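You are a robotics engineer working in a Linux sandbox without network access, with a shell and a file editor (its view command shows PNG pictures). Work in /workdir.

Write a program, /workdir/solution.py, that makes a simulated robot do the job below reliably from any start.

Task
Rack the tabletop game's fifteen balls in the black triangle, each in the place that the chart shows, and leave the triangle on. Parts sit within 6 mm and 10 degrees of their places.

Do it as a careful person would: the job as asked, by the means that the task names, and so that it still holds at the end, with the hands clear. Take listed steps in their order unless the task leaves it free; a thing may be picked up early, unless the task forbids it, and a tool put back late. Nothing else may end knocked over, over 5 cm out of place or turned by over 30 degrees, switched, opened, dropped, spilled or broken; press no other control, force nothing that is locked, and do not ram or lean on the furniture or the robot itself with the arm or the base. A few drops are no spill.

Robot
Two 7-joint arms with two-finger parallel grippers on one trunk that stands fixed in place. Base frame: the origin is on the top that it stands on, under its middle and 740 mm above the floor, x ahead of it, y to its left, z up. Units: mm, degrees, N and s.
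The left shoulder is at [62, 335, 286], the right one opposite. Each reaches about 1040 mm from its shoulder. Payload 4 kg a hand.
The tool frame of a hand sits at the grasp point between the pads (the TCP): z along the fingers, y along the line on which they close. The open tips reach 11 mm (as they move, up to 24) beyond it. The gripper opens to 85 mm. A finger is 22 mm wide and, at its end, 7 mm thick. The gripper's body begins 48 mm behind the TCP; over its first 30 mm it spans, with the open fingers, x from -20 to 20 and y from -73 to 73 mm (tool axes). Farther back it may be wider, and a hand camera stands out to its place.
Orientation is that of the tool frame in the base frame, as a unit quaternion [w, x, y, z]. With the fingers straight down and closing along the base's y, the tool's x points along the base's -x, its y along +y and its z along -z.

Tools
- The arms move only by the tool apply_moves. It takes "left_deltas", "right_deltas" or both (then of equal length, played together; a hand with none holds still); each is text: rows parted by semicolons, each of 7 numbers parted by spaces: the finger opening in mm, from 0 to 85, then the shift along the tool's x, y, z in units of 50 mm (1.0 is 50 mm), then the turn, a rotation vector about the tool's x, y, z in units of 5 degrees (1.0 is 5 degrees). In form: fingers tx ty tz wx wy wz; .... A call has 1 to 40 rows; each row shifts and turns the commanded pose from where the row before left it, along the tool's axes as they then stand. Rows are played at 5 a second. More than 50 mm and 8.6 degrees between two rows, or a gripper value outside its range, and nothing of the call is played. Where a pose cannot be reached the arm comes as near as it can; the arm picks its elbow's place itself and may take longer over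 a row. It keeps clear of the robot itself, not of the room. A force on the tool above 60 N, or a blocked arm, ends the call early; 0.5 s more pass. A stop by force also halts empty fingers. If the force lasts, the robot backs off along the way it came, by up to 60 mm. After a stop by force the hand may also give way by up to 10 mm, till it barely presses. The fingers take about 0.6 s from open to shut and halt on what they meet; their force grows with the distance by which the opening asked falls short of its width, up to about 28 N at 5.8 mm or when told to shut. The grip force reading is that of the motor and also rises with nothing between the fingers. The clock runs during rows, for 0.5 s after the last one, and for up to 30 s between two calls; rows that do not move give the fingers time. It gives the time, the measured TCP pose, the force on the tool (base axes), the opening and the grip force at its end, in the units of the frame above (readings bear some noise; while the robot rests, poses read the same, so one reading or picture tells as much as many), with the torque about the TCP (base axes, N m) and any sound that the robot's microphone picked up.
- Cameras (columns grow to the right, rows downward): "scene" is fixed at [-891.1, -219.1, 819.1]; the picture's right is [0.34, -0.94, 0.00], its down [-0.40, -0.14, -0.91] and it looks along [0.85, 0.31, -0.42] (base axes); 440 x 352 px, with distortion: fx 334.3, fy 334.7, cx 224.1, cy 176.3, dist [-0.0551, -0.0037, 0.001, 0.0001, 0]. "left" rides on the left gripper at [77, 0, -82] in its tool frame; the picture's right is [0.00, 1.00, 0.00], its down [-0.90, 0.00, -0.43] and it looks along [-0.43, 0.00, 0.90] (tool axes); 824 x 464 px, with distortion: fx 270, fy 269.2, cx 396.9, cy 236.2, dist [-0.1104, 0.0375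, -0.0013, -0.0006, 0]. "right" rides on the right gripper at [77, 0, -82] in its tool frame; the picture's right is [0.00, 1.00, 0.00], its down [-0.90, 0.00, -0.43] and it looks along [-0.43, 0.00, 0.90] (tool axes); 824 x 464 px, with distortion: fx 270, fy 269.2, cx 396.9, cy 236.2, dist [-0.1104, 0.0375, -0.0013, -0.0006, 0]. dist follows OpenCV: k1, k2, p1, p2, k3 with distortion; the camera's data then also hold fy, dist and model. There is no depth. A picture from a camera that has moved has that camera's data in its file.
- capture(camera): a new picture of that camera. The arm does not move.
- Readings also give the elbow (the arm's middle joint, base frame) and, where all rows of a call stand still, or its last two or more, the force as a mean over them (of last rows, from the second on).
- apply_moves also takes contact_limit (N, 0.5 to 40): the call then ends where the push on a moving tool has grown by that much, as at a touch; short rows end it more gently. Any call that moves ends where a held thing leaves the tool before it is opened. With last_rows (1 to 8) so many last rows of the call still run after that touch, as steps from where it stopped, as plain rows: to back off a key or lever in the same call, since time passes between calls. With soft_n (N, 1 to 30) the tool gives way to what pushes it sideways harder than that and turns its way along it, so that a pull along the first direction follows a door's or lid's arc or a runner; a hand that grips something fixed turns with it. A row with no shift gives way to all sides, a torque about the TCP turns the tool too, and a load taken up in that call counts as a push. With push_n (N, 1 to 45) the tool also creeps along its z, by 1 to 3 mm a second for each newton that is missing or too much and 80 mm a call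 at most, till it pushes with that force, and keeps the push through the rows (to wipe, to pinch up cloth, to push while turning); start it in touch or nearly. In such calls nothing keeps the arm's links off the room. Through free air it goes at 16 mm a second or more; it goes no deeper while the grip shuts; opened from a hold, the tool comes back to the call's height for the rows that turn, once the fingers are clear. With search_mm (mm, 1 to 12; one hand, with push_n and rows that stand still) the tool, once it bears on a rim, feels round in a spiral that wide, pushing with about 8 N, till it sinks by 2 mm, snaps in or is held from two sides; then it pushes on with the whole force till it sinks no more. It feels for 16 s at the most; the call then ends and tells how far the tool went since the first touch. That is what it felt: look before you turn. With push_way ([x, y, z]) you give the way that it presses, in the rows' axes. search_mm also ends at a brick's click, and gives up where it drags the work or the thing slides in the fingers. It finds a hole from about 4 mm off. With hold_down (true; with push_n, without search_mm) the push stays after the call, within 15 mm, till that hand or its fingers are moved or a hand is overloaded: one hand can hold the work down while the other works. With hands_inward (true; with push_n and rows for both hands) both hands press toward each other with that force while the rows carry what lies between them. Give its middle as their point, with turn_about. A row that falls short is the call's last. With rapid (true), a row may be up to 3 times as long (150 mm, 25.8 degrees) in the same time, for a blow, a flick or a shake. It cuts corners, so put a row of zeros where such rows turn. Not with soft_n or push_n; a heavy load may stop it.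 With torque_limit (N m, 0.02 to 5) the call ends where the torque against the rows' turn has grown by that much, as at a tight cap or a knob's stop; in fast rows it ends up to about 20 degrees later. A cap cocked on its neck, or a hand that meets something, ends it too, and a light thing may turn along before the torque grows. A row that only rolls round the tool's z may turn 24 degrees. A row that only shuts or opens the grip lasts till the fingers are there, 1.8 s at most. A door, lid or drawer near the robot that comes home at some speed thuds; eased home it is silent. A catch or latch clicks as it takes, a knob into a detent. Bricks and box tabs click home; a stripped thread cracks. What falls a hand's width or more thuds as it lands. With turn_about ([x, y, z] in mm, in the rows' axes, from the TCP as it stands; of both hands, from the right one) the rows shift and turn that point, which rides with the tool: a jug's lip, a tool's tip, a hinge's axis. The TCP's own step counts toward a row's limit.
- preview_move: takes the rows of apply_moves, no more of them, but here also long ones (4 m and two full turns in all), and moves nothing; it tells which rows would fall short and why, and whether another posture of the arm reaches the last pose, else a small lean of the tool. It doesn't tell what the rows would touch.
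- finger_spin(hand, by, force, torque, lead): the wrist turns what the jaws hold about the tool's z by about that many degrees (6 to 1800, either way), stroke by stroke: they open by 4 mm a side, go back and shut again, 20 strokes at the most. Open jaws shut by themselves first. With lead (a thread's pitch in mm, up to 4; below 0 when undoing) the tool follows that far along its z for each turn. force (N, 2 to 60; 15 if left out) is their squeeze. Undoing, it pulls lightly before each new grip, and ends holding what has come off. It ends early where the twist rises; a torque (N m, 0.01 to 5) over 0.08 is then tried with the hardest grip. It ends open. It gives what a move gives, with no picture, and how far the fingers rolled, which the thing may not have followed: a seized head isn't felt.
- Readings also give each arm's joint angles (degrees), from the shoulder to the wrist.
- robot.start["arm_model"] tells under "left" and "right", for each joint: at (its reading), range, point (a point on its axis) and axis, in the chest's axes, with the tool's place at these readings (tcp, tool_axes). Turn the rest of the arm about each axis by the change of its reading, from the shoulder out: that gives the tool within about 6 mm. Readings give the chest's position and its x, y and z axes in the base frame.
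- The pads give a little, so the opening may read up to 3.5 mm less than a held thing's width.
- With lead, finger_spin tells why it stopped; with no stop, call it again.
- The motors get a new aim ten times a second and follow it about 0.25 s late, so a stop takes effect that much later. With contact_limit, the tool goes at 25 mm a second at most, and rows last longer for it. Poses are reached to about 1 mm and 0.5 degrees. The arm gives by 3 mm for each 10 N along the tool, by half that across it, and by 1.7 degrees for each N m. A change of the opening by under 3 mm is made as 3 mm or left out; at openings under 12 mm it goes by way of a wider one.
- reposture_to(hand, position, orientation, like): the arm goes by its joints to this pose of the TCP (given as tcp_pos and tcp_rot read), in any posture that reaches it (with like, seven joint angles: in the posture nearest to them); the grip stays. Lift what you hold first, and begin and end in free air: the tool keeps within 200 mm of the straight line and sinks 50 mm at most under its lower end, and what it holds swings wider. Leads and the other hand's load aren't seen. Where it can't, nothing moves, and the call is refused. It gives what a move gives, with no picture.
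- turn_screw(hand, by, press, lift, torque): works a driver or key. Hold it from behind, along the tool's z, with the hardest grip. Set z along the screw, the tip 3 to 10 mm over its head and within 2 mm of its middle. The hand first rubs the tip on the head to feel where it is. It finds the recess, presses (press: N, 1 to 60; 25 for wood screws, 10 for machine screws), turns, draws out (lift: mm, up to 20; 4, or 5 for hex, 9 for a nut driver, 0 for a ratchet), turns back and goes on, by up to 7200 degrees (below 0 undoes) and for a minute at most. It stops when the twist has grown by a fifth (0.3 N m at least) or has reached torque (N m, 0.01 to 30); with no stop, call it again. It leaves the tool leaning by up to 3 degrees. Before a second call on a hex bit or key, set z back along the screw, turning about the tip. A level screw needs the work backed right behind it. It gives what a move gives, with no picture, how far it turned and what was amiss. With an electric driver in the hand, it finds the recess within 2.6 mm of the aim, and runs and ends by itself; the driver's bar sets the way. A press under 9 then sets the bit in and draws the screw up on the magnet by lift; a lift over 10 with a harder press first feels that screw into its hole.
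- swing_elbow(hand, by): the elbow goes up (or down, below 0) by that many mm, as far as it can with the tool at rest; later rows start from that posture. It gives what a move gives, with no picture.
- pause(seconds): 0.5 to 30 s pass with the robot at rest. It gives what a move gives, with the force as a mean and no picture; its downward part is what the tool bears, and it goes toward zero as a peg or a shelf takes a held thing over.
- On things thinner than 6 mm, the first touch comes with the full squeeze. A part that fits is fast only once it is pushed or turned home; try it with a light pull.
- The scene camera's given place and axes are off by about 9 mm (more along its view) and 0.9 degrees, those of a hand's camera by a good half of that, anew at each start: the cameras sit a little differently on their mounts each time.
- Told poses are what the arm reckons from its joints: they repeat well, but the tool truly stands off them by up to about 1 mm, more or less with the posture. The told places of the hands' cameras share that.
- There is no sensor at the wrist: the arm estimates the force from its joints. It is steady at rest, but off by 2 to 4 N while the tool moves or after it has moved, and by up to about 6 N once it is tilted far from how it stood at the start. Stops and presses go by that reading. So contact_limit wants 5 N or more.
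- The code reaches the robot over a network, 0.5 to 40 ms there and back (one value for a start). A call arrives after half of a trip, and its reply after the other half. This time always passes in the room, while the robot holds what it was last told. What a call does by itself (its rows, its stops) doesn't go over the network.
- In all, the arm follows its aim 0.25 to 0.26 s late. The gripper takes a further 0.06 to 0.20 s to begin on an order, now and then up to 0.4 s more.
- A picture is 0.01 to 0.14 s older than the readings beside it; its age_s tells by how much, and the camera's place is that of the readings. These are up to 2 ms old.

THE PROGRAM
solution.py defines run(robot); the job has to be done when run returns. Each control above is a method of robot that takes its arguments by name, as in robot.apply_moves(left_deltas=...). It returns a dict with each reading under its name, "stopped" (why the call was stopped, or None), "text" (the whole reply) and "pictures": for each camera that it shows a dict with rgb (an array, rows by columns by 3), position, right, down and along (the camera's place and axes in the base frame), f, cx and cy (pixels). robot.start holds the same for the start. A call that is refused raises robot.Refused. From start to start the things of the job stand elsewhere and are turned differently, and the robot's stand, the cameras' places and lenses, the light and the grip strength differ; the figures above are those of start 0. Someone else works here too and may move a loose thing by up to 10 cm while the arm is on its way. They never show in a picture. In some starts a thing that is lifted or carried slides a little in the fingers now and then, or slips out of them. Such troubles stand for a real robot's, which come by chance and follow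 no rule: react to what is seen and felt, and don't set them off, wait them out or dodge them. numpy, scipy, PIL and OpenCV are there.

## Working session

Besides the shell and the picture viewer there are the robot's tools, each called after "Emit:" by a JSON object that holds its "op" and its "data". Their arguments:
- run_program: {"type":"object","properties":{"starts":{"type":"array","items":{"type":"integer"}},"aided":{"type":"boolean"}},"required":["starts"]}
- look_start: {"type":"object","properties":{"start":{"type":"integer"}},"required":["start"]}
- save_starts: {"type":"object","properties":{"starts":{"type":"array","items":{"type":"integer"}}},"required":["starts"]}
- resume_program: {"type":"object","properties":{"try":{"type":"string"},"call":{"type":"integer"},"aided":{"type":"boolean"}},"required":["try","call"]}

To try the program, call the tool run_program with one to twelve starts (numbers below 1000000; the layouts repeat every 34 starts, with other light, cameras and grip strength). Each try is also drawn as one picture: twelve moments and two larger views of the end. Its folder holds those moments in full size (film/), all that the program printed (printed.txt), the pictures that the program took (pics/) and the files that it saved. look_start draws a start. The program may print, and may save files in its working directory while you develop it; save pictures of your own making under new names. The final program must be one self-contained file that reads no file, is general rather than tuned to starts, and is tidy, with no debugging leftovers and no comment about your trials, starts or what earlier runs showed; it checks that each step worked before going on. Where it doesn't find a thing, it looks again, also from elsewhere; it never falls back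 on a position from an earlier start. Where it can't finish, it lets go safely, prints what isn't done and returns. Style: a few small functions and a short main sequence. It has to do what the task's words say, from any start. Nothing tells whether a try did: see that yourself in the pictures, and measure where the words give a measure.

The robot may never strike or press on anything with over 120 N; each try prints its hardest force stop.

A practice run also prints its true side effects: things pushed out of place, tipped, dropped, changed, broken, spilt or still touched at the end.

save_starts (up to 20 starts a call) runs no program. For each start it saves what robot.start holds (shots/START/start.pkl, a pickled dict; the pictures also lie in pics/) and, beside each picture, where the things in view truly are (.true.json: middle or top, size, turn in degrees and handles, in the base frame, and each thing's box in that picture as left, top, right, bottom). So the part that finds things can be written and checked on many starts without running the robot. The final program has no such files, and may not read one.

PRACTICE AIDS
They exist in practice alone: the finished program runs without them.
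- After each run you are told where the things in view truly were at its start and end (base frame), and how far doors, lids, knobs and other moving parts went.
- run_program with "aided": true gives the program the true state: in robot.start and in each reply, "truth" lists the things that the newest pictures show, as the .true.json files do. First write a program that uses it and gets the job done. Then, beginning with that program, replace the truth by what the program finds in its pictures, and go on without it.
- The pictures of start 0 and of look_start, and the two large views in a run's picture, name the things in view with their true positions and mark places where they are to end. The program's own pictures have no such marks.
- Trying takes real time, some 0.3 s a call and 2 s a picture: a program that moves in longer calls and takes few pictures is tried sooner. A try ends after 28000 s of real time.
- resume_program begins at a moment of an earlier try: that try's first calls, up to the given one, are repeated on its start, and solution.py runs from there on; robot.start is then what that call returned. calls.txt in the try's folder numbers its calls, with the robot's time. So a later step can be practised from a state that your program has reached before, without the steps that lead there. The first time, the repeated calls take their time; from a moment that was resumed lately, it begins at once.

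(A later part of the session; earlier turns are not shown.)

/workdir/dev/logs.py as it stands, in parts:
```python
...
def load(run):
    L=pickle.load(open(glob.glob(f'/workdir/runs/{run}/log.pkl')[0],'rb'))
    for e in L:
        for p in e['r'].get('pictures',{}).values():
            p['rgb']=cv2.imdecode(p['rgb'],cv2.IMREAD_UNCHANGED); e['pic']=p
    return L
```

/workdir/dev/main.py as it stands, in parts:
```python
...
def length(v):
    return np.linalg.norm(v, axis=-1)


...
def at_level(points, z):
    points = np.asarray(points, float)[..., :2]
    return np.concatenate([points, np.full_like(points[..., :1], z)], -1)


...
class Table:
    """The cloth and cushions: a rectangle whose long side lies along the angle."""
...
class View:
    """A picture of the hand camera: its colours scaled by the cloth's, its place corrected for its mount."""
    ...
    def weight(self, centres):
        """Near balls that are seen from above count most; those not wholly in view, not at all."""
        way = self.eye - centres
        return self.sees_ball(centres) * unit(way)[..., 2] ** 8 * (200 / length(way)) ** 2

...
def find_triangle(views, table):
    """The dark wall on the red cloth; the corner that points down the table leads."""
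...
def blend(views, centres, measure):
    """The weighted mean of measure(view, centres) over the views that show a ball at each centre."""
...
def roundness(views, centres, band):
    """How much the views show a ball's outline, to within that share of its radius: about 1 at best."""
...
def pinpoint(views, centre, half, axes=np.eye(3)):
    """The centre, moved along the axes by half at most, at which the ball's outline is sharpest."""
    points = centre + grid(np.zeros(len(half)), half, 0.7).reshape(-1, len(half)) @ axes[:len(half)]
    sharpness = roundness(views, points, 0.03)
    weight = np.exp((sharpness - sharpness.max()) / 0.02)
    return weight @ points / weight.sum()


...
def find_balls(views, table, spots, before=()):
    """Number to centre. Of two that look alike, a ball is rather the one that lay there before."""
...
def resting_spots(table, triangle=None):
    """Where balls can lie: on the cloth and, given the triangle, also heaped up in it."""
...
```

Emit:
{"op": "run_program", "data": {"starts": [9,13,14,16], "aided": true}}

```text
start 9: the program ran to its end; ended at 438 s after 284 calls; force stops 0; side effects: none; picture: runs/011_start9/film.png
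truly, at the start (base frame, mm): mini one ball middle [455.0, -85.0, 69.0], turned 26.0 degrees; mini nine ball middle [384.0, -259.0, 69.0], turned 32.0 degrees; mini two ball middle [317.0, -258.0, 69.0], turned 34.0 degrees; mini three ball middle [386.0, -89.0, 69.0], turned -9.0 degrees; mini eight ball middle [528.0, -173.0, 69.0], turned 17.0 degrees; mini ten ball middle [529.0, -86.0, 69.0], turned -4.0 degrees; mini eleven ball middle [321.0, -86.0, 69.0], turned -4.0 degrees; mini four ball middle [254.0, -256.0, 69.0], turned 5.0 degrees; mini twelve ball middle [461.0, -173.0, 69.0], turned -18.0 degrees; mini five ball middle [387.0, -169.0, 69.0], turned -29.0 degrees; mini six ball middle [531.0, -253.0, 69.0], turned -3.0 degrees; mini thirteen ball middle [456.0, -257.0, 69.0], turned -17.0 degrees; mini fourteen ball middle [245.0, -87.0, 69.0], turned -9.0 degrees; mini seven ball middle [255.0, -174.0, 69.0], turned -1.0 degrees; mini fifteen ball middle [320.0, -167.0, 69.0], turned 15.0 degrees; rack chart middle [562.0, 206.0, 120.0], turned -16.0 degrees
truly, at the end (base frame, mm): mini one ball middle [610.0, -165.0, 69.0], turned 26.0 degrees; mini nine ball middle [643.0, -185.0, 69.0], turned 93.0 degrees; mini two ball middle [644.0, -145.0, 69.0], turned -26.0 degrees; mini three ball middle [678.0, -203.0, 69.0], turned -9.0 degrees; mini eight ball middle [679.0, -165.0, 69.0], turned 17.0 degrees; mini ten ball middle [677.0, -126.0, 69.0], turned -4.0 degrees; mini eleven ball middle [712.0, -223.0, 69.0], turned 57.0 degrees; mini twelve ball middle [712.0, -145.0, 69.0], turned -18.0 degrees; mini five ball middle [711.0, -107.0, 69.0], turned -89.0 degrees; mini six ball middle [744.0, -242.0, 69.0], turned -62.0 degrees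; mini thirteen ball middle [745.0, -203.0, 69.0], turned -78.0 degrees; mini fifteen ball middle [745.0, -88.0, 69.0], turned 75.0 degrees; tabletop pool game middle [510.0, -165.0, 38.0], turned 0.0 degrees; black triangle middle [678.0, -165.0, 62.0], turned 90.0 degrees; rack chart middle [562.0, 206.0, 120.0], turned -16.0 degrees
urvey n=15 tri=[ 700.6 -165.3] -0.0 err mean [ 0.8 -0.3  0.8] max 1.8 J [24, 22, 5, 81, -6, 89, -18]
[426s #272 cpu0.1] pick (8, True, 38.0) J [22, 35, 5, 91, -4, 54, -15]
[433s #278 cpu0.1] put (8, array([ 678.2, -165.3,   69.8]), True, array([ 679., -165.,   69.])) J [17, 52, 7, 51, -6, 78, -12]
[438s #284 cpu1.7] survey n=15 tri=[ 700.3 -165.4] -0.0 err mean [ 0.7 -0.2  0.8] max 1.5 J [26, 21, 7, 81, -6, 89, -18]
Done: all fifteen balls are in their places.
clock 438.1 calls 284 pictures 88
...........................................................................................................................................................................................................................................................................................................................................................................................................................................................................................................................................................................................................................................................................................................................................................................................................................................................................................................................................................................................................................................................................................................................................................................................................................................................................................................................................................................................................................................................................................................................................................................................................................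.....................................................................................................................................................................................................................................................................................................................................................................................................................................................

start 13: the program ran to its end; ended at 440 s after 294 calls; force stops 0; side effects: none; picture: runs/011_start13/film.png
truly, at the start (base frame, mm): mini one ball middle [455.0, -85.0, 69.0], turned 26.0 degrees; mini nine ball middle [384.0, -259.0, 69.0], turned 32.0 degrees; mini two ball middle [317.0, -258.0, 69.0], turned 34.0 degrees; mini three ball middle [386.0, -89.0, 69.0], turned -9.0 degrees; mini eight ball middle [529.0, -172.0, 69.0], turned 17.0 degrees; mini ten ball middle [529.0, -86.0, 69.0], turned -3.0 degrees; mini eleven ball middle [321.0, -85.0, 69.0], turned -4.0 degrees; mini four ball middle [254.0, -256.0, 69.0], turned 5.0 degrees; mini twelve ball middle [461.0, -173.0, 69.0], turned -18.0 degrees; mini five ball middle [387.0, -169.0, 69.0], turned -29.0 degrees; mini six ball middle [531.0, -253.0, 69.0], turned -3.0 degrees; mini thirteen ball middle [456.0, -257.0, 69.0], turned -17.0 degrees; mini fourteen ball middle [245.0, -87.0, 69.0], turned -9.0 degrees; mini seven ball middle [255.0, -174.0, 69.0], turned -1.0 degrees; mini fifteen ball middle [320.0, -167.0, 69.0], turned 15.0 degrees; rack chart middle [607.0, 213.0, 120.0], turned -6.0 degrees
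truly, at the end (base frame, mm): mini one ball middle [612.0, -166.0, 69.0], turned 26.0 degrees; mini nine ball middle [645.0, -185.0, 69.0], turned 92.0 degrees; mini two ball middle [645.0, -144.0, 69.0], turned -24.0 degrees; mini three ball middle [678.0, -205.0, 69.0], turned -7.0 degrees; mini eight ball middle [677.0, -164.0, 69.0], turned 17.0 degrees; mini ten ball middle [678.0, -125.0, 69.0], turned -4.0 degrees; mini eleven ball middle [711.0, -223.0, 69.0], turned 57.0 degrees; mini four ball middle [712.0, -184.0, 69.0], turned 64.0 degrees; mini twelve ball middle [712.0, -145.0, 69.0], turned -19.0 degrees; mini five ball middle [711.0, -106.0, 69.0], turned -89.0 degrees; mini six ball middle [744.0, -242.0, 69.0], turned -63.0 degrees; mini thirteen ball middle [745.0, -203.0, 69.0], turned -77.0 degrees; mini fourteen ball middle [745.0, -165.0, 69.0], turned -9.0 degrees; mini seven ball middle [745.0, -127.0, 69.0], turned 59.0 degrees; mini fifteen ball middle [745.0, -87.0, 69.0], turned 75.0 degrees; tabletop pool game middle [510.0, -165.0, 38.0], turned 0.0 degrees
rvey n=15 tri=[ 700.1 -165.5] 0.0 err mean [ 0.4 -0.7  1.3] max 2.0 J [27, 22, 10, 81, -7, 89, -17]
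[428s #282 cpu0.1] pick (8, True, 38.1) J [24, 35, 9, 92, -7, 54, -13]
[436s #288 cpu0.1] put (8, array([ 677.8, -165.5,   70.3]), True, array([ 677., -164.,   69.])) J [18, 52, 9, 50, -7, 78, -11]
[440s #294 cpu1.9] survey n=15 tri=[ 700.1 -165.2] -0.0 err mean [ 0.4 -0.4  1.3] max 1.8 J [29, 22, 12, 81, -8, 89, -16]
Done: all fifteen balls are in their places.
clock 440.0 calls 294 pictures 91
................................................................................................................................................................................................................................................................................................................................................................................................................................................................................................................................................................................................................................................................................................................................................................................................................................................................................................................................................................................................................................................................................................................................................................................................................................................................................................................................................................................................................................................................................................................................................................................................................................................................................................................................................................................................................................................................................................................................................................................................................................................................................
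
start 14: the program ran to its end; ended at 451 s after 302 calls; force stops 0; side effects: none; picture: runs/011_start14/film.png
truly, at the start (base frame, mm): mini one ball middle [455.0, -85.0, 69.0], turned 26.0 degrees; mini nine ball middle [384.0, -259.0, 69.0], turned 32.0 degrees; mini two ball middle [317.0, -258.0, 69.0], turned 34.0 degrees; mini three ball middle [386.0, -89.0, 69.0], turned -9.0 degrees; mini eight ball middle [529.0, -172.0, 69.0], turned 17.0 degrees; mini ten ball middle [529.0, -86.0, 69.0], turned -3.0 degrees; mini eleven ball middle [321.0, -85.0, 69.0], turned -4.0 degrees; mini four ball middle [254.0, -256.0, 69.0], turned 5.0 degrees; mini twelve ball middle [461.0, -173.0, 69.0], turned -18.0 degrees; mini five ball middle [387.0, -169.0, 69.0], turned -29.0 degrees; mini six ball middle [531.0, -253.0, 69.0], turned -3.0 degrees; mini thirteen ball middle [456.0, -257.0, 69.0], turned -17.0 degrees; mini fourteen ball middle [245.0, -87.0, 69.0], turned -9.0 degrees; mini seven ball middle [255.0, -174.0, 69.0], turned -1.0 degrees; mini fifteen ball middle [320.0, -167.0, 69.0], turned 15.0 degrees; tabletop pool game middle [510.0, -165.0, 38.0], turned 0.0 degrees
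truly, at the end (base frame, mm): mini one ball middle [611.0, -165.0, 69.0], turned 25.0 degrees; mini nine ball middle [643.0, -185.0, 69.0], turned 91.0 degrees; mini two ball middle [644.0, -146.0, 69.0], turned -26.0 degrees; mini three ball middle [677.0, -204.0, 69.0], turned -8.0 degrees; mini eight ball middle [676.0, -166.0, 69.0], turned -43.0 degrees; mini ten ball middle [678.0, -126.0, 69.0], turned -4.0 degrees; mini eleven ball middle [711.0, -223.0, 69.0], turned 56.0 degrees; mini twelve ball middle [712.0, -145.0, 69.0], turned -18.0 degrees; mini five ball middle [711.0, -107.0, 69.0], turned -89.0 degrees; mini six ball middle [744.0, -243.0, 69.0], turned -64.0 degrees; mini thirteen ball middle [746.0, -203.0, 69.0], turned -76.0 degrees; mini fifteen ball middle [744.0, -88.0, 69.0], turned 75.0 degrees; tabletop pool game middle [510.0, -165.0, 38.0], turned 0.0 degrees; black triangle middle [678.0, -165.0, 62.0], turned 90.0 degrees; rack chart middle [607.0, 248.0, 120.0], turned 10.0 degrees
ey n=15 tri=[ 700.  -165.5] -0.1 err mean [-0.6 -0.3  0.3] max 1.9 J [25, 21, 7, 81, -6, 89, -17]
[437s #290 cpu0.1] pick (8, True, 37.8) J [24, 35, 9, 92, -6, 54, -13]
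[445s #296 cpu0.1] put (8, array([ 677.6, -165.4,   69.3]), True, array([ 676., -166.,   69.])) J [24, 53, 23, 51, -19, 79, -66]
[450s #302 cpu1.4] survey n=15 tri=[ 699.4 -165.6] -0.0 err mean [-0.7 -0.4  0.3] max 1.8 J [28, 22, 12, 82, -8, 89, -16]
Done: all fifteen balls are in their places.
clock 450.5 calls 302 pictures 97
................................................................................................................................................................................................................................................................................................................................................................................................................................................................................................................................................................................................................................................................................................................................................................................................................................................................................................................................................................................................................................................................................................................................................................................................................................................................................................................................................................................................................................................................................................................................................................................................................................................................................................................................................................................................................................................................................................................................................................................................................................................................................

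start 16: the program ran to its end; ended at 488 s after 338 calls; force stops 0; side effects: none; picture: runs/011_start16/film.png
truly, at the start (base frame, mm): mini one ball middle [505.0, -85.0, 69.0], turned 26.0 degrees; mini nine ball middle [434.0, -259.0, 69.0], turned 32.0 degrees; mini two ball middle [367.0, -258.0, 69.0], turned 34.0 degrees; mini three ball middle [436.0, -89.0, 69.0], turned -9.0 degrees; mini eight ball middle [579.0, -172.0, 69.0], turned 17.0 degrees; mini ten ball middle [579.0, -86.0, 69.0], turned -3.0 degrees; mini eleven ball middle [371.0, -85.0, 69.0], turned -4.0 degrees; mini four ball middle [304.0, -256.0, 69.0], turned 5.0 degrees; mini twelve ball middle [511.0, -173.0, 69.0], turned -18.0 degrees; mini five ball middle [437.0, -169.0, 69.0], turned -29.0 degrees; mini six ball middle [581.0, -253.0, 69.0], turned -3.0 degrees; mini thirteen ball middle [506.0, -257.0, 69.0], turned -17.0 degrees; mini fourteen ball middle [295.0, -86.0, 69.0], turned -9.0 degrees; mini seven ball middle [305.0, -174.0, 69.0], turned -1.0 degrees; mini fifteen ball middle [370.0, -167.0, 69.0], turned 15.0 degrees; rack chart middle [630.0, 211.0, 120.0], turned -15.0 degrees
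truly, at the end (base frame, mm): mini one ball middle [661.0, -165.0, 69.0], turned 26.0 degrees; mini nine ball middle [694.0, -184.0, 69.0], turned 92.0 degrees; mini two ball middle [694.0, -145.0, 69.0], turned -25.0 degrees; mini three ball middle [726.0, -204.0, 69.0], turned -8.0 degrees; mini eight ball middle [727.0, -165.0, 69.0], turned 18.0 degrees; mini ten ball middle [728.0, -125.0, 69.0], turned -3.0 degrees; mini eleven ball middle [762.0, -221.0, 69.0], turned 57.0 degrees; mini four ball middle [761.0, -183.0, 69.0], turned 64.0 degrees; mini twelve ball middle [763.0, -145.0, 69.0], turned -18.0 degrees; mini five ball middle [761.0, -107.0, 69.0], turned -88.0 degrees; mini six ball middle [795.0, -241.0, 69.0], turned -63.0 degrees; mini thirteen ball middle [796.0, -202.0, 69.0], turned -77.0 degrees; mini fourteen ball middle [795.0, -164.0, 69.0], turned -9.0 degrees; mini seven ball middle [796.0, -126.0, 69.0], turned 59.0 degrees; mini fifteen ball middle [795.0, -87.0, 69.0], turned 74.0 degrees; tabletop pool game middle [560.0, -165.0, 38.0], turned 0.0 degrees
=15 tri=[ 749.5 -164.3] -0.0 err mean [-0.6  0.2  0.1] max 1.8 J [29, 28, 16, 72, -10, 93, -13]
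[476s #326 cpu0.1] pick (8, True, 38.1) J [26, 41, 17, 82, -13, 60, -7]
[483s #332 cpu0.1] put (8, array([ 727.2, -164.3,   69.1]), True, array([ 727., -165.,   69.])) J [17, 62, 15, 29, -14, 89, -10]
[488s #338 cpu1.7] survey n=15 tri=[ 749.6 -164.2] 0.0 err mean [-0.7  0.4  0.1] max 1.5 J [31, 28, 20, 72, -12, 93, -11]
Done: all fifteen balls are in their places.
clock 487.9 calls 338 pictures 115
.............................................................................................................................................................................................................................................................................................................................................................................................................................................................................................................................................................................................................................................................................................................................................................................................................................................................................................................................................................................................................................................................................................................................................................................................................................................................................................................................................................................................................................................................................................................................................................................................................................................................................................................................................................................................................................................................................................................................................................................................................................................................................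...
```

```bash
cd /workdir && for s in 13 14 16; do echo == $s; grep -v '^\.\.\.' runs/011_start$s/printed.txt | cut -c1-170; done; python dev/events.py '011*'
```

```text
== 13
[14s #5 cpu0.1] locate_table Table(middle=array([ 506., -159.]), angle=0.0, half=array([352., 180.]), cloth=50.0) J [20, 25, 18, 60, -16, 95, -96]
[16s #7 cpu0.4] locate_chart [14, 12, 7, 4, 13, 5, 11, 15, 6, 2, 9, 10, 3, 1, 8] J [12, 33, 2, 83, -56, 67, -75]
[35s #23 cpu13.7] calibrate ((Table(middle=array([ 510., -167.]), angle=0.0, half=array([356., 184.]), cloth=np.float64(51.280766872518754)), Triangle(middle=array([ 700.
[56s #29 cpu1.6] survey n=15 tri=[ 700.3 -165.2] -0.1 err mean [ 0.  -0.4  1.3] max 2.1 J [17, 22, -5, 81, -3, 89, -22]
[66s #34 cpu0.1] pick (14, True, 38.1) J [42, 16, -12, 126, 5, 39, -58]
[78s #40 cpu0.1] put (14, array([ 745. , -165.2,   70.3]), True, array([ 745., -165.,   69.])) J [13, 67, -6, 18, 5, 94, -15]
[83s #46 cpu1.8] survey n=15 tri=[ 700.3 -165.3] -0.1 err mean [ 0.3 -0.6  1.3] max 1.9 J [14, 22, -9, 81, -1, 88, -23]
[92s #51 cpu0.1] pick (12, True, 38.1) J [16, 29, -7, 104, 5, 48, -25]
[102s #57 cpu0.1] put (12, array([ 711.5, -146. ,   70.3]), True, array([ 710., -146.,   69.])) J [15, 60, -4, 34, 4, 86, -17]
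[107s #63 cpu1.8] survey n=15 tri=[ 700.3 -165.2] -0.1 err mean [-0.1 -0.6  1.3] max 2.3 J [15, 22, -8, 81, -2, 89, -23]
[116s #68 cpu0.1] pick (7, True, 38.1) J [29, 17, -12, 126, 4, 48, -44]
[127s #74 cpu0.1] put (7, array([ 745.1, -126.6,   70.3]), True, array([ 745., -127.,   69.])) J [14, 68, -18, 19, 17, 92, 40]
[133s #80 cpu1.6] survey n=15 tri=[ 700.3 -165.5] -0.1 err mean [ 0.  -0.6  1.3] max 1.9 J [13, 22, -11, 81, -1, 88, -24]
[143s #85 cpu0.1] pick (4, True, 38.1) J [13, 18, -10, 127, 4, 53, -26]
[154s #91 cpu0.0] put (4, array([ 711.4, -184.9,   70.3]), True, array([ 713., -184.,   69.])) J [7, 59, -20, 38, 17, 85, 41]
[160s #97 cpu1.7] survey n=15 tri=[ 700.5 -165.3] -0.1 err mean [ 0.1 -0.5  1.3] max 1.9 J [13, 22, -11, 81, -1, 88, -24]
[169s #102 cpu0.1] pick (13, True, 38.1) J [6, 26, -7, 109, 4, 45, -15]
[179s #108 cpu0.1] put (13, array([ 745.1, -204.1,   70.3]), True, array([ 745., -203.,   69.])) J [12, 66, 10, 22, -9, 93, -68]
[185s #114 cpu1.8] survey n=15 tri=[ 700.3 -165.4] -0.1 err mean [ 0.1 -0.5  1.3] max 2.1 J [18, 22, -3, 81, -3, 89, -21]
[194s #119 cpu0.1] pick (5, True, 38.1) J [23, 22, -3, 116, 2, 43, -28]
[204s #125 cpu0.1] put (5, array([ 711.6, -107.4,   70.3]), True, array([ 711., -106.,   69.])) J [21, 62, 12, 29, -10, 89, -76]
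[210s #131 cpu1.4] survey n=15 tri=[ 700.4 -165.2] -0.1 err mean [ 0.2 -0.6  1.3] max 1.8 J [19, 22, -2, 81, -4, 89, -20]
[219s #136 cpu0.1] pick (11, True, 38.1) J [39, 21, -5, 117, 3, 42, -46]
[231s #142 cpu0.1] put (11, array([ 711.5, -223.2,   70.3]), True, array([ 712., -223.,   69.])) J [4, 57, -16, 42, 13, 82, 45]
[236s #148 cpu1.7] survey n=15 tri=[ 700.5 -165.3] -0.1 err mean [ 0.3 -0.6  1.3] max 1.9 J [18, 22, -3, 81, -3, 89, -21]
[246s #153 cpu0.1] pick (15, True, 38.1) J [27, 16, -5, 126, 2, 39, -34]
[257s #159 cpu0.1] put (15, array([745.3, -88. ,  70.3]), True, array([745., -88.,  69.])) J [17, 67, -14, 20, 14, 89, 38]
[263s #165 cpu1.7] survey n=15 tri=[ 700.6 -165.2] -0.2 err mean [ 0.3 -0.7  1.3] max 2.1 J [16, 22, -7, 81, -2, 89, -22]
[272s #170 cpu0.1] pick (6, True, 38.1) J [7, 33, -3, 94, 2, 52, -11]
[282s #176 cpu0.1] put (6, array([ 745. , -242.8,   70.3]), True, array([ 745., -242.,   69.])) J [10, 63, 12, 27, -11, 90, -64]
[287s #182 cpu1.8] survey n=15 tri=[ 700.5 -165.3] -0.1 err mean [ 0.  -0.5  1.3] max 2.0 J [20, 22, -1, 81, -4, 88, -20]
[297s #187 cpu0.1] pick (2, True, 38.1) J [16, 16, 1, 126, 0, 46, -16]
[307s #193 cpu0.1] put (2, array([ 644.6, -145.8,   70.3]), True, array([ 645., -145.,   69.])) J [24, 48, 16, 60, -12, 74, -70]
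[313s #199 cpu1.7] survey n=15 tri=[ 700.4 -165.3] -0.1 err mean [ 0.2 -0.5  1.3] max 2.0 J [21, 22, 1, 81, -4, 89, -20]
[322s #204 cpu0.1] pick (9, True, 38.1) J [14, 18, 3, 122, -2, 40, -10]
[332s #210 cpu0.1] put (9, array([ 644.5, -184.5,   70.3]), True, array([ 644., -185.,   69.])) J [8, 47, -12, 62, 9, 72, 40]
[337s #216 cpu1.6] survey n=15 tri=[ 700.5 -165.3] -0.1 err mean [ 0.2 -0.5  1.3] max 2.0 J [23, 22, 3, 81, -5, 89, -19]
[347s #221 cpu0.1] pick (10, True, 38.1) J [30, 39, 5, 84, -3, 58, -25]
[355s #227 cpu0.1] put (10, array([ 678.3, -126.5,   70.3]), True, array([ 675., -127.,   69.])) J [20, 54, 5, 46, -4, 79, -16]
[359s #233 cpu1.6] survey n=15 tri=[ 700.7 -165.3] -0.1 err mean [ 0.5 -0.6  1.3] max 2.0 J [24, 21, 5, 81, -6, 89, -18]
[369s #237 cpu0.0] roll (2, array([ 640.1, -147.8,   70.3]), array([3.8, 1.4, 0. ]), array([ 640., -147.,   69.])) J [18, 48, 1, 59, -1, 73, 4]
[373s #243 cpu1.5] survey n=15 tri=[ 700.5 -165.1] -0.1 err mean [ 0.4 -0.5  1.3] max 1.8 J [26, 22, 8, 81, -7, 89, -17]
[382s #248 cpu0.1] pick (3, True, 38.1) J [40, 26, 5, 109, -3, 46, -33]
[392s #254 cpu0.1] put (3, array([ 678.1, -203.7,   70.3]), True, array([ 678., -203.,   69.])) J [14, 51, 7, 54, -6, 76, -9]
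[397s #260 cpu1.4] survey n=15 tri=[ 700.4 -165.2] -0.1 err mean [ 0.3 -0.5  1.3] max 1.9 J [25, 22, 7, 81, -7, 89, -17]
[406s #265 cpu0.1] pick (1, True, 38.1) J [37, 32, 8, 98, -5, 51, -27]
[414s #271 cpu0.0] put (1, array([ 611. , -165. ,   70.3]), True, array([ 612., -166.,   69.])) J [20, 42, 7, 70, -5, 67, -13]
[419s #277 cpu1.5] survey n=15 tri=[ 700.1 -165.5] 0.0 err mean [ 0.4 -0.7  1.3] max 2.0 J [27, 22, 10, 81, -7, 89, -17]
[428s #282 cpu0.1] pick (8, True, 38.1) J [24, 35, 9, 92, -7, 54, -13]
[436s #288 cpu0.1] put (8, array([ 677.8, -165.5,   70.3]), True, array([ 677., -164.,   69.])) J [18, 52, 9, 50, -7, 78, -11]
[440s #294 cpu1.9] survey n=15 tri=[ 700.1 -165.2] -0.0 err mean [ 0.4 -0.4  1.3] max 1.8 J [29, 22, 12, 81, -8, 89, -16]
Done: all fifteen balls are in their places.
clock 440.0 calls 294 pictures 91
== 14
[16s #5 cpu0.1] locate_table Table(middle=array([ 510., -167.]), angle=0.0, half=array([364., 184.]), cloth=50.0) J [20, 25, 17, 60, -15, 95, -96]
[18s #7 cpu0.4] locate_chart [14, 12, 7, 4, 13, 5, 11, 15, 6, 2, 9, 10, 3, 1, 8] J [10, 34, 1, 82, -56, 67, -76]
[37s #23 cpu14.0] calibrate ((Table(middle=array([ 510., -167.]), angle=0.0, half=array([356., 184.]), cloth=np.float64(50.308966390245175)), Triangle(middle=array([ 700.
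[66s #35 cpu3.1] survey n=15 tri=[ 699.9 -165.1] 0.1 err mean [-1.1 -0.8  0.3] max 3.0 J [20, 23, -6, 79, -3, 89, -25]
[75s #40 cpu0.1] pick (14, True, 37.8) J [43, 16, -12, 126, 5, 38, -58]
[87s #46 cpu0.1] put (14, array([ 744.6, -165. ,   69.3]), True, array([ 745., -165.,   69.])) J [13, 67, -4, 19, 4, 94, -14]
[99s #58 cpu3.3] survey n=15 tri=[ 699.9 -164.9] 0.1 err mean [-1.2 -0.5  0.3] max 3.1 J [18, 23, -8, 79, -2, 89, -26]
[108s #63 cpu0.1] pick (12, True, 37.8) J [17, 29, -5, 104, 3, 48, -24]
[118s #69 cpu0.1] put (12, array([ 711.1, -145.5,   69.3]), True, array([ 712., -146.,   69.])) J [15, 59, -3, 36, 2, 85, -16]
[123s #75 cpu1.8] survey n=15 tri=[ 699.3 -165. ] 0.1 err mean [-1.  -0.9  0.3] max 3.6 J [16, 22, -6, 81, -2, 88, -22]
[133s #80 cpu0.1] pick (7, True, 37.8) J [31, 17, -10, 126, 4, 48, -43]
[143s #86 cpu0.1] put (7, array([ 743.9, -126.2,   69.3]), True, array([ 745., -125.,   69.])) J [14, 68, -17, 19, 16, 92, 40]
[149s #92 cpu1.8] survey n=15 tri=[ 699.6 -164.8] 0.1 err mean [-0.9 -0.8  0.3] max 3.6 J [14, 22, -10, 81, -1, 88, -23]
[159s #97 cpu0.1] pick (4, True, 37.8) J [14, 19, -9, 127, 3, 53, -25]
[171s #103 cpu0.1] put (4, array([ 710.8, -184.1,   69.3]), True, array([ 712., -183.,   69.])) J [6, 59, -20, 39, 17, 84, 41]
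[176s #109 cpu1.7] survey n=15 tri=[ 699.7 -164.7] 0.2 err mean [-0.7 -0.5  0.3] max 2.9 J [15, 22, -9, 81, -1, 89, -23]
[186s #114 cpu0.1] pick (13, True, 37.8) J [7, 26, -5, 109, 3, 45, -13]
[196s #120 cpu0.1] put (13, array([ 744.5, -203.3,   69.3]), True, array([ 746., -205.,   69.])) J [12, 65, 10, 24, -9, 91, -68]
[202s #126 cpu1.5] survey n=15 tri=[ 699.4 -164.8] 0.1 err mean [-0.9 -0.7  0.3] max 3.6 J [18, 22, -3, 81, -3, 89, -21]
[211s #131 cpu0.1] pick (5, True, 37.8) J [23, 22, -4, 116, 2, 42, -28]
[221s #137 cpu0.1] put (5, array([ 710.5, -106.8,   69.3]), True, array([ 711., -107.,   69.])) J [22, 63, 13, 29, -11, 90, -76]
[227s #143 cpu1.7] survey n=15 tri=[ 699.6 -165. ] 0.1 err mean [-0.6 -0.7  0.3] max 3.5 J [20, 22, 0, 81, -4, 88, -20]
[237s #148 cpu0.1] pick (11, True, 37.8) J [40, 21, -4, 118, 2, 42, -45]
[248s #154 cpu0.1] put (11, array([ 710.9, -223. ,   69.3]), True, array([ 711., -223.,   69.])) J [4, 57, -15, 43, 13, 81, 45]
[254s #160 cpu1.5] survey n=15 tri=[ 699.6 -165. ] 0.1 err mean [-0.7 -0.8  0.3] max 3.1 J [19, 22, -2, 81, -3, 89, -21]
[263s #165 cpu0.1] pick (15, True, 37.8) J [28, 16, -4, 126, 2, 39, -34]
[274s #171 cpu0.1] put (15, array([744.1, -87.5,  69.3]), True, array([743., -88.,  69.])) J [17, 67, -14, 20, 13, 89, 38]
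[286s #183 cpu3.1] survey n=15 tri=[ 699.6 -164.9] 0.1 err mean [-0.7 -0.6  0.3] max 2.1 J [20, 23, -5, 79, -3, 89, -24]
[295s #188 cpu0.1] pick (6, True, 37.8) J [8, 33, -1, 95, 1, 52, -10]
[303s #194 cpu0.1] put (6, array([ 744.4, -242.3,   69.3]), True, array([ 743., -243.,   69.])) J [10, 64, 14, 27, -12, 91, -64]
[309s #200 cpu1.5] survey n=15 tri=[ 699.9 -165.7] -0.1 err mean [-0.8 -0.5  0.3] max 3.8 J [21, 22, 1, 81, -4, 88, -20]
[318s #205 cpu0.1] pick (2, True, 37.8) J [17, 16, 2, 126, 0, 46, -15]
[329s #211 cpu0.1] put (2, array([ 644. , -146.3,   69.3]), True, array([ 644., -147.,   69.])) J [25, 48, 17, 60, -13, 74, -70]
[334s #217 cpu1.6] survey n=15 tri=[ 700.  -165.3] -0.0 err mean [-0.6 -0.2  0.3] max 3.8 J [22, 22, 2, 81, -5, 89, -19]
[344s #222 cpu0.1] pick (9, True, 37.8) J [15, 18, 4, 122, -2, 40, -10]
[353s #228 cpu0.1] put (9, array([ 644.2, -184.6,   69.3]), True, array([ 644., -184.,   69.])) J [10, 47, -9, 62, 7, 71, 42]
[359s #234 cpu1.6] survey n=15 tri=[ 699.8 -165.7] 0.1 err mean [-0.6 -0.5  0.3] max 3.6 J [24, 21, 6, 81, -6, 89, -18]
[368s #239 cpu0.1] pick (10, True, 37.8) J [31, 39, 5, 84, -4, 57, -24]
[377s #245 cpu0.1] put (10, array([ 677.4, -127. ,   69.3]), True, array([ 678., -128.,   69.])) J [21, 54, 7, 47, -6, 79, -16]
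[382s #251 cpu1.6] survey n=15 tri=[ 700.2 -165.7] 0.0 err mean [-0.5 -0.4  0.3] max 2.2 J [26, 22, 7, 81, -6, 89, -18]
[391s #256 cpu0.1] pick (3, True, 37.8) J [39, 26, 4, 109, -3, 45, -33]
[401s #262 cpu0.0] put (3, array([ 677.9, -204.4,   69.3]), True, array([ 676., -203.,   69.])) J [14, 51, 6, 54, -5, 76, -9]
[405s #268 cpu1.4] survey n=15 tri=[ 700.  -165.7] 0.0 err mean [-0.5 -0.5  0.3] max 1.9 J [25, 21, 7, 81, -6, 89, -18]
[415s #273 cpu0.1] pick (1, True, 37.8) J [36, 32, 7, 98, -5, 51, -28]
[423s #279 cpu0.1] put (1, array([ 610.7, -165.8,   69.3]), True, array([ 611., -165.,   69.])) J [20, 43, 7, 70, -5, 68, -13]
[428s #285 cpu1.6] survey n=15 tri=[ 700.  -165.5] -0.1 err mean [-0.6 -0.3  0.3] max 1.9 J [25, 21, 7, 81, -6, 89, -17]
[437s #290 cpu0.1] pick (8, True, 37.8) J [24, 35, 9, 92, -6, 54, -13]
[445s #296 cpu0.1] put (8, array([ 677.6, -165.4,   69.3]), True, array([ 676., -166.,   69.])) J [24, 53, 23, 51, -19, 79, -66]
[450s #302 cpu1.4] survey n=15 tri=[ 699.4 -165.6] -0.0 err mean [-0.7 -0.4  0.3] max 1.8 J [28, 22, 12, 82, -8, 89, -16]
Done: all fifteen balls are in their places.
clock 450.5 calls 302 pictures 97
== 16
[15s #5 cpu0.1] locate_table Table(middle=array([ 560., -161.]), angle=0.0, half=array([362., 186.]), cloth=50.0) J [21, 25, 19, 60, -16, 96, -95]
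[17s #7 cpu0.4] locate_chart [14, 12, 7, 4, 13, 5, 11, 15, 6, 2, 9, 10, 3, 1, 8] J [11, 41, 4, 69, -55, 72, -80]
[36s #23 cpu13.9] calibrate ((Table(middle=array([ 558., -163.]), angle=0.0, half=array([356., 184.]), cloth=np.float64(50.10244507945124)), Triangle(middle=array([ 748.,
[64s #35 cpu2.8] survey n=15 tri=[ 749.6 -164.5] -0.0 err mean [-1.   0.3  0.1] max 2.0 J [22, 29, 0, 69, -5, 93, -21]
[73s #40 cpu0.1] pick (14, True, 38.1) J [43, 19, -4, 121, 2, 40, -48]
[85s #46 cpu0.1] put (14, array([ 794.3, -164.5,   69.1]), True, array([ 795., -164.,   69.])) J [13, 67, 0, 20, 0, 84, -13]
[97s #58 cpu3.2] survey n=15 tri=[ 749.3 -164.4] -0.0 err mean [-1.   0.4  0.1] max 2.0 J [21, 29, -1, 69, -4, 93, -22]
[106s #63 cpu0.1] pick (12, True, 38.1) J [19, 33, 0, 95, 0, 52, -19]
[116s #69 cpu0.1] put (12, array([ 760.5, -145. ,   69.1]), True, array([ 761., -144.,   69.])) J [15, 66, 2, 21, -1, 88, -14]
[128s #81 cpu3.3] survey n=15 tri=[ 749.6 -164.3] 0.0 err mean [-1.1  0.3  0.1] max 2.3 J [22, 29, 0, 69, -4, 93, -21]
[137s #86 cpu0.1] pick (7, True, 38.1) J [31, 16, -2, 126, 1, 42, -34]
[149s #92 cpu0.1] put (7, array([ 794.2, -125.6,   69.1]), True, array([ 796., -125.,   69.])) J [14, 67, -13, 20, 12, 82, 42]
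[161s #104 cpu3.4] survey n=15 tri=[ 749.5 -164.4] -0.0 err mean [-1.   0.2  0.1] max 1.9 J [20, 29, -3, 69, -3, 93, -22]
[171s #109 cpu0.1] pick (4, True, 38.1) J [16, 17, -2, 126, 1, 47, -18]
[182s #115 cpu0.1] put (4, array([ 760.7, -183.8,   69.1]), True, array([ 761., -182.,   69.])) J [10, 67, -12, 19, 11, 92, 46]
[195s #127 cpu3.5] survey n=15 tri=[ 749.6 -164.5] 0.0 err mean [-0.9  0.4  0.1] max 2.0 J [20, 30, -4, 69, -3, 93, -23]
[205s #132 cpu0.1] pick (13, True, 38.1) J [8, 30, -1, 100, 1, 49, -10]
[215s #138 cpu0.1] put (13, array([ 794.3, -203.2,   69.1]), True, array([ 796., -202.,   69.])) J [12, 67, 14, 18, -13, 87, -67]
[228s #150 cpu3.5] survey n=15 tri=[ 749.6 -164.5] 0.0 err mean [-0.8  0.3  0.1] max 1.8 J [23, 29, 2, 69, -5, 93, -20]
[237s #155 cpu0.1] pick (5, True, 38.1) J [24, 26, 2, 109, -1, 45, -22]
[248s #161 cpu0.0] put (5, array([ 760.7, -106.5,   69.1]), True, array([ 761., -108.,   69.])) J [20, 66, 16, 21, -15, 87, -74]
[260s #173 cpu3.1] survey n=15 tri=[ 749.9 -164.6] 0.0 err mean [-0.9  0.1  0.1] max 2.0 J [25, 29, 6, 69, -7, 93, -20]
[270s #178 cpu0.1] pick (11, True, 38.1) J [42, 25, 5, 111, -3, 44, -35]
[280s #184 cpu0.1] put (11, array([ 761.1, -222.7,   69.1]), True, array([ 762., -221.,   69.])) J [8, 68, -7, 18, 7, 93, 50]
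[293s #196 cpu3.2] survey n=15 tri=[ 749.7 -164.5] 0.0 err mean [-0.7  0.2  0.1] max 2.0 J [24, 29, 4, 69, -6, 93, -20]
[302s #201 cpu0.1] pick (15, True, 38.1) J [30, 20, 3, 119, -2, 41, -25]
[313s #207 cpu0.1] put (15, array([794.3, -87.1,  69.1]), True, array([795., -87.,  69.])) J [17, 66, -10, 22, 10, 78, 39]
[325s #219 cpu2.9] survey n=15 tri=[ 749.8 -164.4] -0.0 err mean [-0.7  0.2  0.1] max 2.3 J [22, 29, 0, 69, -4, 93, -21]
[335s #224 cpu0.1] pick (6, True, 38.1) J [10, 39, 2, 84, -2, 57, -7]
[343s #230 cpu0.1] put (6, array([ 794.5, -241.8,   69.1]), True, array([ 795., -241.,   69.])) J [9, 67, 16, 19, -15, 88, -64]
[349s #236 cpu1.6] survey n=15 tri=[ 749.8 -164.4] 0.0 err mean [-0.7  0.1  0.1] max 2.6 J [22, 28, 6, 71, -6, 93, -17]
[359s #241 cpu0.1] pick (2, True, 38.1) J [18, 16, 6, 125, -3, 39, -9]
[369s #247 cpu0.1] put (2, array([ 693.9, -145. ,   69.1]), True, array([ 694., -146.,   69.])) J [23, 56, 21, 43, -17, 82, -69]
[375s #253 cpu1.6] survey n=15 tri=[ 749.5 -164.3] 0.0 err mean [-0.7  0.2  0.1] max 2.0 J [25, 28, 10, 71, -8, 93, -15]
[384s #258 cpu0.1] pick (9, True, 38.1) J [18, 23, 10, 114, -6, 44, -5]
[393s #264 cpu0.1] put (9, array([ 693.6, -183.6,   69.1]), True, array([ 694., -183.,   69.])) J [12, 54, -4, 46, 3, 79, 45]
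[399s #270 cpu1.4] survey n=15 tri=[ 749.5 -164.4] -0.0 err mean [-0.8  0.1  0.1] max 1.7 J [26, 28, 11, 71, -8, 93, -15]
[408s #275 cpu0.1] pick (10, True, 38.1) J [30, 44, 10, 73, -8, 63, -20]
[417s #281 cpu0.1] put (10, array([ 727.2, -125.7,   69.1]), True, array([ 728., -125.,   69.])) J [19, 65, 10, 23, -9, 92, -15]
[421s #287 cpu1.6] survey n=15 tri=[ 749.4 -164.3] 0.0 err mean [-0.8  0.2  0.1] max 2.1 J [27, 28, 13, 71, -9, 93, -14]
[431s #292 cpu0.1] pick (3, True, 38.1) J [41, 30, 12, 102, -8, 49, -26]
[440s #298 cpu0.1] put (3, array([ 727.1, -203. ,   69.1]), True, array([ 726., -204.,   69.])) J [13, 60, 11, 33, -10, 87, -7]
[445s #304 cpu1.5] survey n=15 tri=[ 749.7 -164.5] -0.0 err mean [-0.4  0.1  0.1] max 1.6 J [28, 28, 16, 72, -10, 93, -13]
[453s #309 cpu0.1] pick (1, True, 38.1) J [38, 37, 15, 89, -11, 56, -20]
[462s #315 cpu0.1] put (1, array([ 660.3, -164.4,   69.1]), True, array([ 661., -165.,   69.])) J [22, 50, 16, 57, -12, 75, -8]
[467s #321 cpu1.7] survey n=15 tri=[ 749.5 -164.3] -0.0 err mean [-0.6  0.2  0.1] max 1.8 J [29, 28, 16, 72, -10, 93, -13]
[476s #326 cpu0.1] pick (8, True, 38.1) J [26, 41, 17, 82, -13, 60, -7]
[483s #332 cpu0.1] put (8, array([ 727.2, -164.3,   69.1]), True, array([ 727., -165.,   69.])) J [17, 62, 15, 29, -14, 89, -10]
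[488s #338 cpu1.7] survey n=15 tri=[ 749.6 -164.2] 0.0 err mean [-0.7  0.4  0.1] max 1.5 J [31, 28, 20, 72, -12, 93, -11]
Done: all fifteen balls are in their places.
clock 487.9 calls 338 pictures 115
011_start13
  carries 15 first offset mean [-0.3 -0.5 19.5] sd [0.8 0.3 0.3] max change 1.4
011_start14
  carries 15 first offset mean [ 0.9  0.2 18.5] sd [0.9 0.3 0.5] max change 1.2
011_start16
  carries 15 first offset mean [ 0.9  0.2 18.2] sd [0.6 0.3 0.5] max change 1.6
011_start9
  carries 15 first offset mean [-0.4 -0.2 19. ] sd [0.7 0.3 0.4] max change 1.2
```

View /workdir/runs/011_start16/film.png

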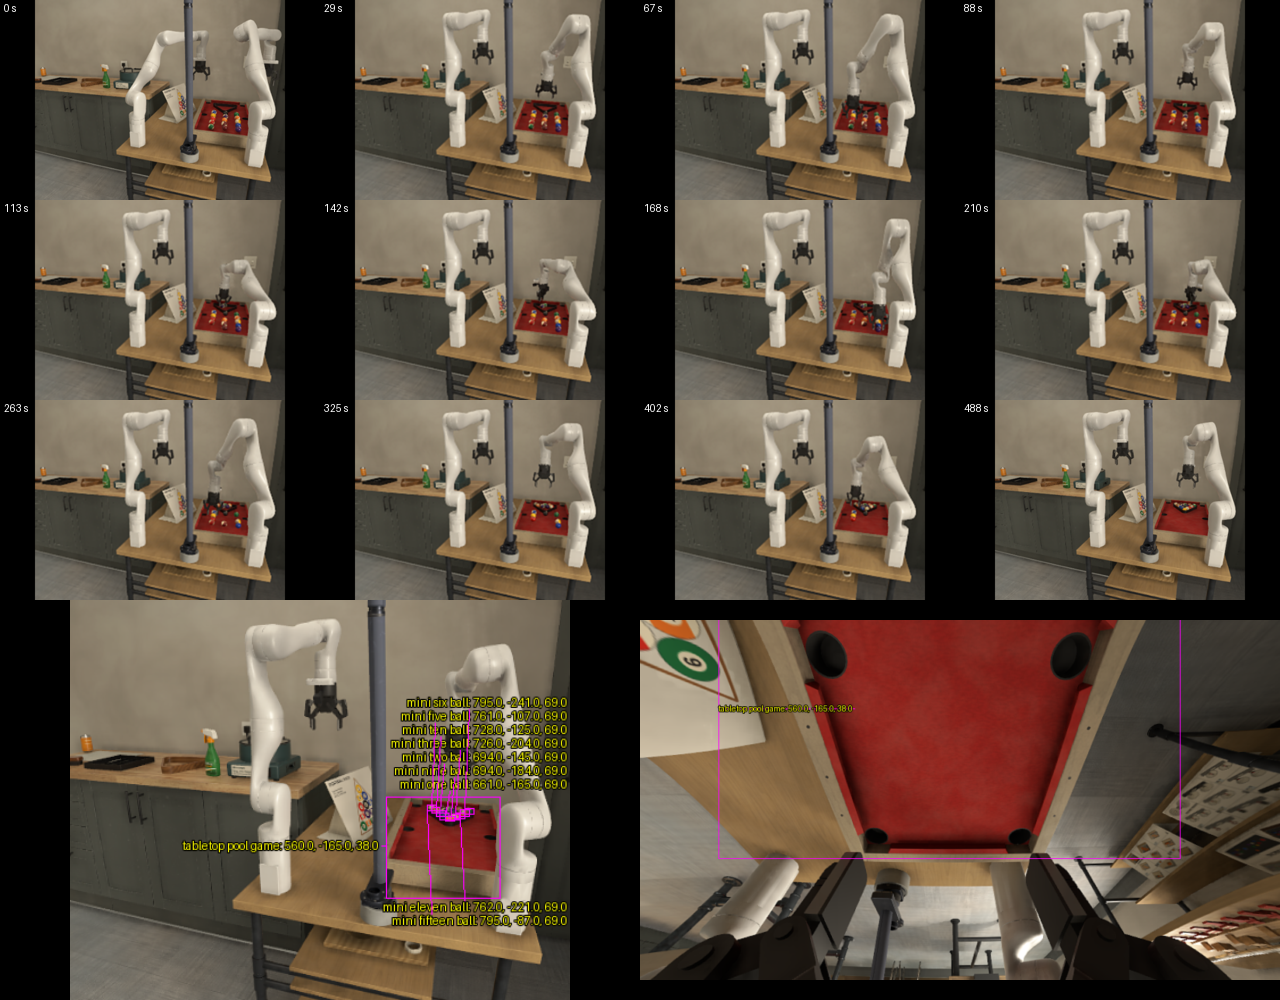

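```bash
cd /workdir/dev && cat data.py && cat t18.py && cat t14.py
```

```text
"""surveys from logs -> /tmp/surveys.pkl"""
import sys,re,glob,pickle; sys.path.insert(0,'/workdir/dev')
import numpy as np, logs
out=[]
for d in sorted(glob.glob('/workdir/runs/0[1-9]*/log.pkl')):
    run=d.split('/')[-2]; L=logs.load(run); txt=open(d.replace('log.pkl','printed.txt')).read()
    line=[l for l in txt.splitlines() if '] calibrate' in l][0]
    nums=[float(x) for x in re.findall(r'-?\d+\.\d*',line.split('calibrate')[1].replace('float64',''))]
    mount=np.array(nums[9:15]); tb=(np.array(nums[:2]),nums[2],np.array(nums[3:5]),nums[5])
    group=[]
    for i,e in enumerate(L):
        if 'pic' in e and 'survey' in e['who']:
            group.append(e)
            if len(group)==3:
                tr=dict(L[min(i+1,len(L)-1)]['truth'])
                out.append(dict(run=run,i=i,mount=mount,table=tb,pics=[g['pic'] for g in group],truth=tr)); group=[]
    print(run,len(out),mount,tb)
pickle.dump(out,open('/tmp/surveys.pkl','wb'))
import sys,pickle,time; sys.path.insert(0,'/workdir/dev')
from main import *
np.set_printoptions(precision=2,suppress=True,linewidth=200)
S=pickle.load(open('/tmp/surveys.pkl','rb'))
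Q={n:[] for n in range(1,16)}; F=[]; t=time.time()
for s in S[int(sys.argv[2])::int(sys.argv[1])]:
    tb=Table(*s['table']); vs=[View(p,s['mount']) for p in s['pics']]; tr=find_triangle(vs,tb)
    C=np.array([s['truth'][n] for n in range(1,16)],float)
    for f in round_things(vs,tb,resting_spots(tb,tr)):
        d=length(C-f[:3]); info=(round(f[3],2),s['run'],s['i'],f[:3].round(),d.argmin()+1,d.min().round(),roundness(vs,f[None,:3],.1),blend(vs,f[None,:3],ballness)[0])
        (Q[d.argmin()+1] if d.min()<6 else F).append(info)
print(time.time()-t); print('count',[len(Q[n]) for n in Q]); print('min',np.array([min(q[0] for q in Q[n]) for n in Q]))
for f in sorted(sum(Q.values(),[]),key=lambda f:f[0])[:4]: print('  weak',*f)
print(len(F))
for f in sorted(F,key=lambda f:-f[0])[:8]: print('  false',*f)
import sys,pickle,time; sys.path.insert(0,'/workdir/dev')
from main import *
np.set_printoptions(precision=2,suppress=True,linewidth=200)
S=pickle.load(open('/tmp/surveys.pkl','rb'))
E={n:[] for n in range(1,16)}; W={n:[] for n in range(1,16)}; PL={n:[] for n in range(1,16)}; t=time.time(); T=[]
for s in S[int(sys.argv[2]) if len(sys.argv)>2 else 0::int(sys.argv[1])]:
    tb0=Table(*s['table']); vs=[View(p,s['mount']) for p in s['pics']]
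    tb=tb0; tr=find_triangle(vs,tb); T.append(np.r_[tb.middle-tb0.middle,tb.angle,tb.half])
    B=find_balls(vs,tb,resting_spots(tb,tr)); C=s['truth']
    bad=[(n,B[n].round() if n in B else None,C[n]) for n in range(1,16) if n not in B or length(B[n]-C[n])>5]
    if bad: print(s['run'],s['i'],'yaw0' if abs(s['pics'][0]['right'][0])<.2 else 'yawed',bad)
    for n in B:
        if length(B[n]-C[n])<5: E[n].append(length(B[n]-C[n])); W[n].append(blend(vs,B[n][None],stripedness)[0,0]); PL[n].append(blend(vs,B[n][None],looks)[0,-1])
print('time',time.time()-t,len(T)); print('table',np.min(T,0),np.max(T,0))
print('rms ',np.array([np.sqrt(np.mean(np.square(E[n]))) for n in E])); print('max ',np.array([np.max(E[n]) for n in E]))
print('stripe',np.array([np.max(W[n]) if n<9 else np.min(W[n]) for n in E])); print('pale',np.array([np.min(PL[n]) for n in E]))
```

```bash
cd /workdir/dev && python data.py | cut -c1-200 && cat > t20.py <<'E'
import sys,pickle,time,fnmatch; sys.path.insert(0,'/workdir/dev')
from main import *
import main
np.set_printoptions(precision=2,suppress=True,linewidth=200)
S=[s for s in pickle.load(open('/tmp/surveys.pkl','rb')) if fnmatch.fnmatch(s['run'],sys.argv[1])]
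for s in S[::int(sys.argv[2])]:
    tb=Table(*s['table']); vs=[View(p,s['mount']) for p in s['pics']]; tr=find_triangle(vs,tb)
    B=find_balls(vs,tb,resting_spots(tb,tr)); C=s['truth']
    for n in range(1,16):
        if n not in B or length(B[n]-C[n])>5:
            c=pinpoint(vs,at_level(C[n],tb.rest),(3.5,3.5))
            print(s['run'],s['i'],n,C[n],B.get(n),'round',roundness(vs,c[None],.1),'ball',blend(vs,c[None],ballness)[0],'w',[float(v.weight(c).round(2)) for v in vs],'shares',blend(vs,c[None],paint_shares)[0], blend(vs,c[None],stripedness)[0])
E
python t20.py '011_start1[46]' 1
```

```text
010_start10 24 [-0.6 -1.   0.1 -0.   0.4  0.1] (array([ 560., -165.]), 0.0, array([354., 182.]), 49.67341923062983)
010_start11 51 [ 2.4 -7.   6.3 -0.  -0.2  0.1] (array([ 558., -165.]), 0.0, array([352., 182.]), 50.31428053481021)
010_start12 75 [-3.3 -6.5  3.   0.2 -0.2  0. ] (array([ 506., -165.]), 0.0, array([356., 182.]), 50.29337117895433)
010_start3 99 [ 4.2 -4.1  6.2  0.9 -0.1  0.1] (array([ 508., -165.]), 0.0, array([354., 182.]), 50.41365265945538)
010_start6 121 [-0.8  4.4  1.   0.  -0.5  0.5] (array([ 508., -167.]), 0.0, array([354., 184.]), 50.7571673099507)
010_start8 144 [  1.3   3.8 -20.2  -0.1   0.3   0.5] (array([ 510., -165.]), 0.0, array([352., 182.]), 50.613812867133305)
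011_start13 161 [-2.8 -3.  -4.2 -0.  -0.  -0.1] (array([ 510., -167.]), 0.0, array([356., 184.]), 51.280766872518754)
011_start14 180 [ 0.   2.9 13.3  0.3  0.1  0.3] (array([ 510., -167.]), 0.0, array([356., 184.]), 50.308966390245175)
011_start16 205 [ 0.9 -2.6 10.2 -0.   0.1 -0.4] (array([ 558., -163.]), 0.0, array([356., 184.]), 50.10244507945124)
011_start9 221 [ 1.8  0.5  1.8  0.4  0.4 -0.2] (array([ 510., -167.]), 0.0, array([356., 184.]), 50.759173269102845)
011_start14 28 6 [ 531. -253.   69.] None round [0.] ball [0.] w [0.0, 0.0, 0.0] shares [0.] [0.]
011_start14 51 6 [ 531. -253.   69.] None round [0.] ball [0.] w [0.0, 0.0, 0.0] shares [0.] [0.]
011_start14 176 6 [ 531. -253.   69.] None round [0.] ball [0.] w [0.0, 0.0, 0.0] shares [0.] [0.]
011_start16 28 6 [ 581. -253.   69.] None round [0.] ball [0.] w [0.0, 0.0, 0.0] shares [0.] [0.]
011_start16 51 6 [ 581. -253.   69.] None round [0.] ball [0.] w [0.0, 0.0, 0.0] shares [0.] [0.]
011_start16 74 6 [ 581. -253.   69.] None round [0.] ball [0.] w [0.0, 0.0, 0.0] shares [0.] [0.]
011_start16 97 6 [ 581. -253.   69.] None round [0.] ball [0.] w [0.0, 0.0, 0.0] shares [0.] [0.]
011_start16 120 6 [ 581. -253.   69.] None round [0.] ball [0.] w [0.0, 0.0, 0.0] shares [0.] [0.]
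011_start16 143 6 [ 581. -253.   69.] None round [0.] ball [0.] w [0.0, 0.0, 0.0] shares [0.] [0.]
011_start16 166 6 [ 581. -253.   69.] None round [0.] ball [0.] w [0.0, 0.0, 0.0] shares [0.] [0.]
011_start16 189 6 [ 581. -253.   69.] None round [0.] ball [0.] w [0.0, 0.0, 0.0] shares [0.] [0.]
011_start16 212 6 [ 581. -253.   69.] None round [0.] ball [0.] w [0.0, 0.0, 0.0] shares [0.] [0.]
011_start16 212 10 [579. -86.  69.] None round [0.] ball [0.] w [0.0, 0.0, 0.0] shares [0.] [0.]
```

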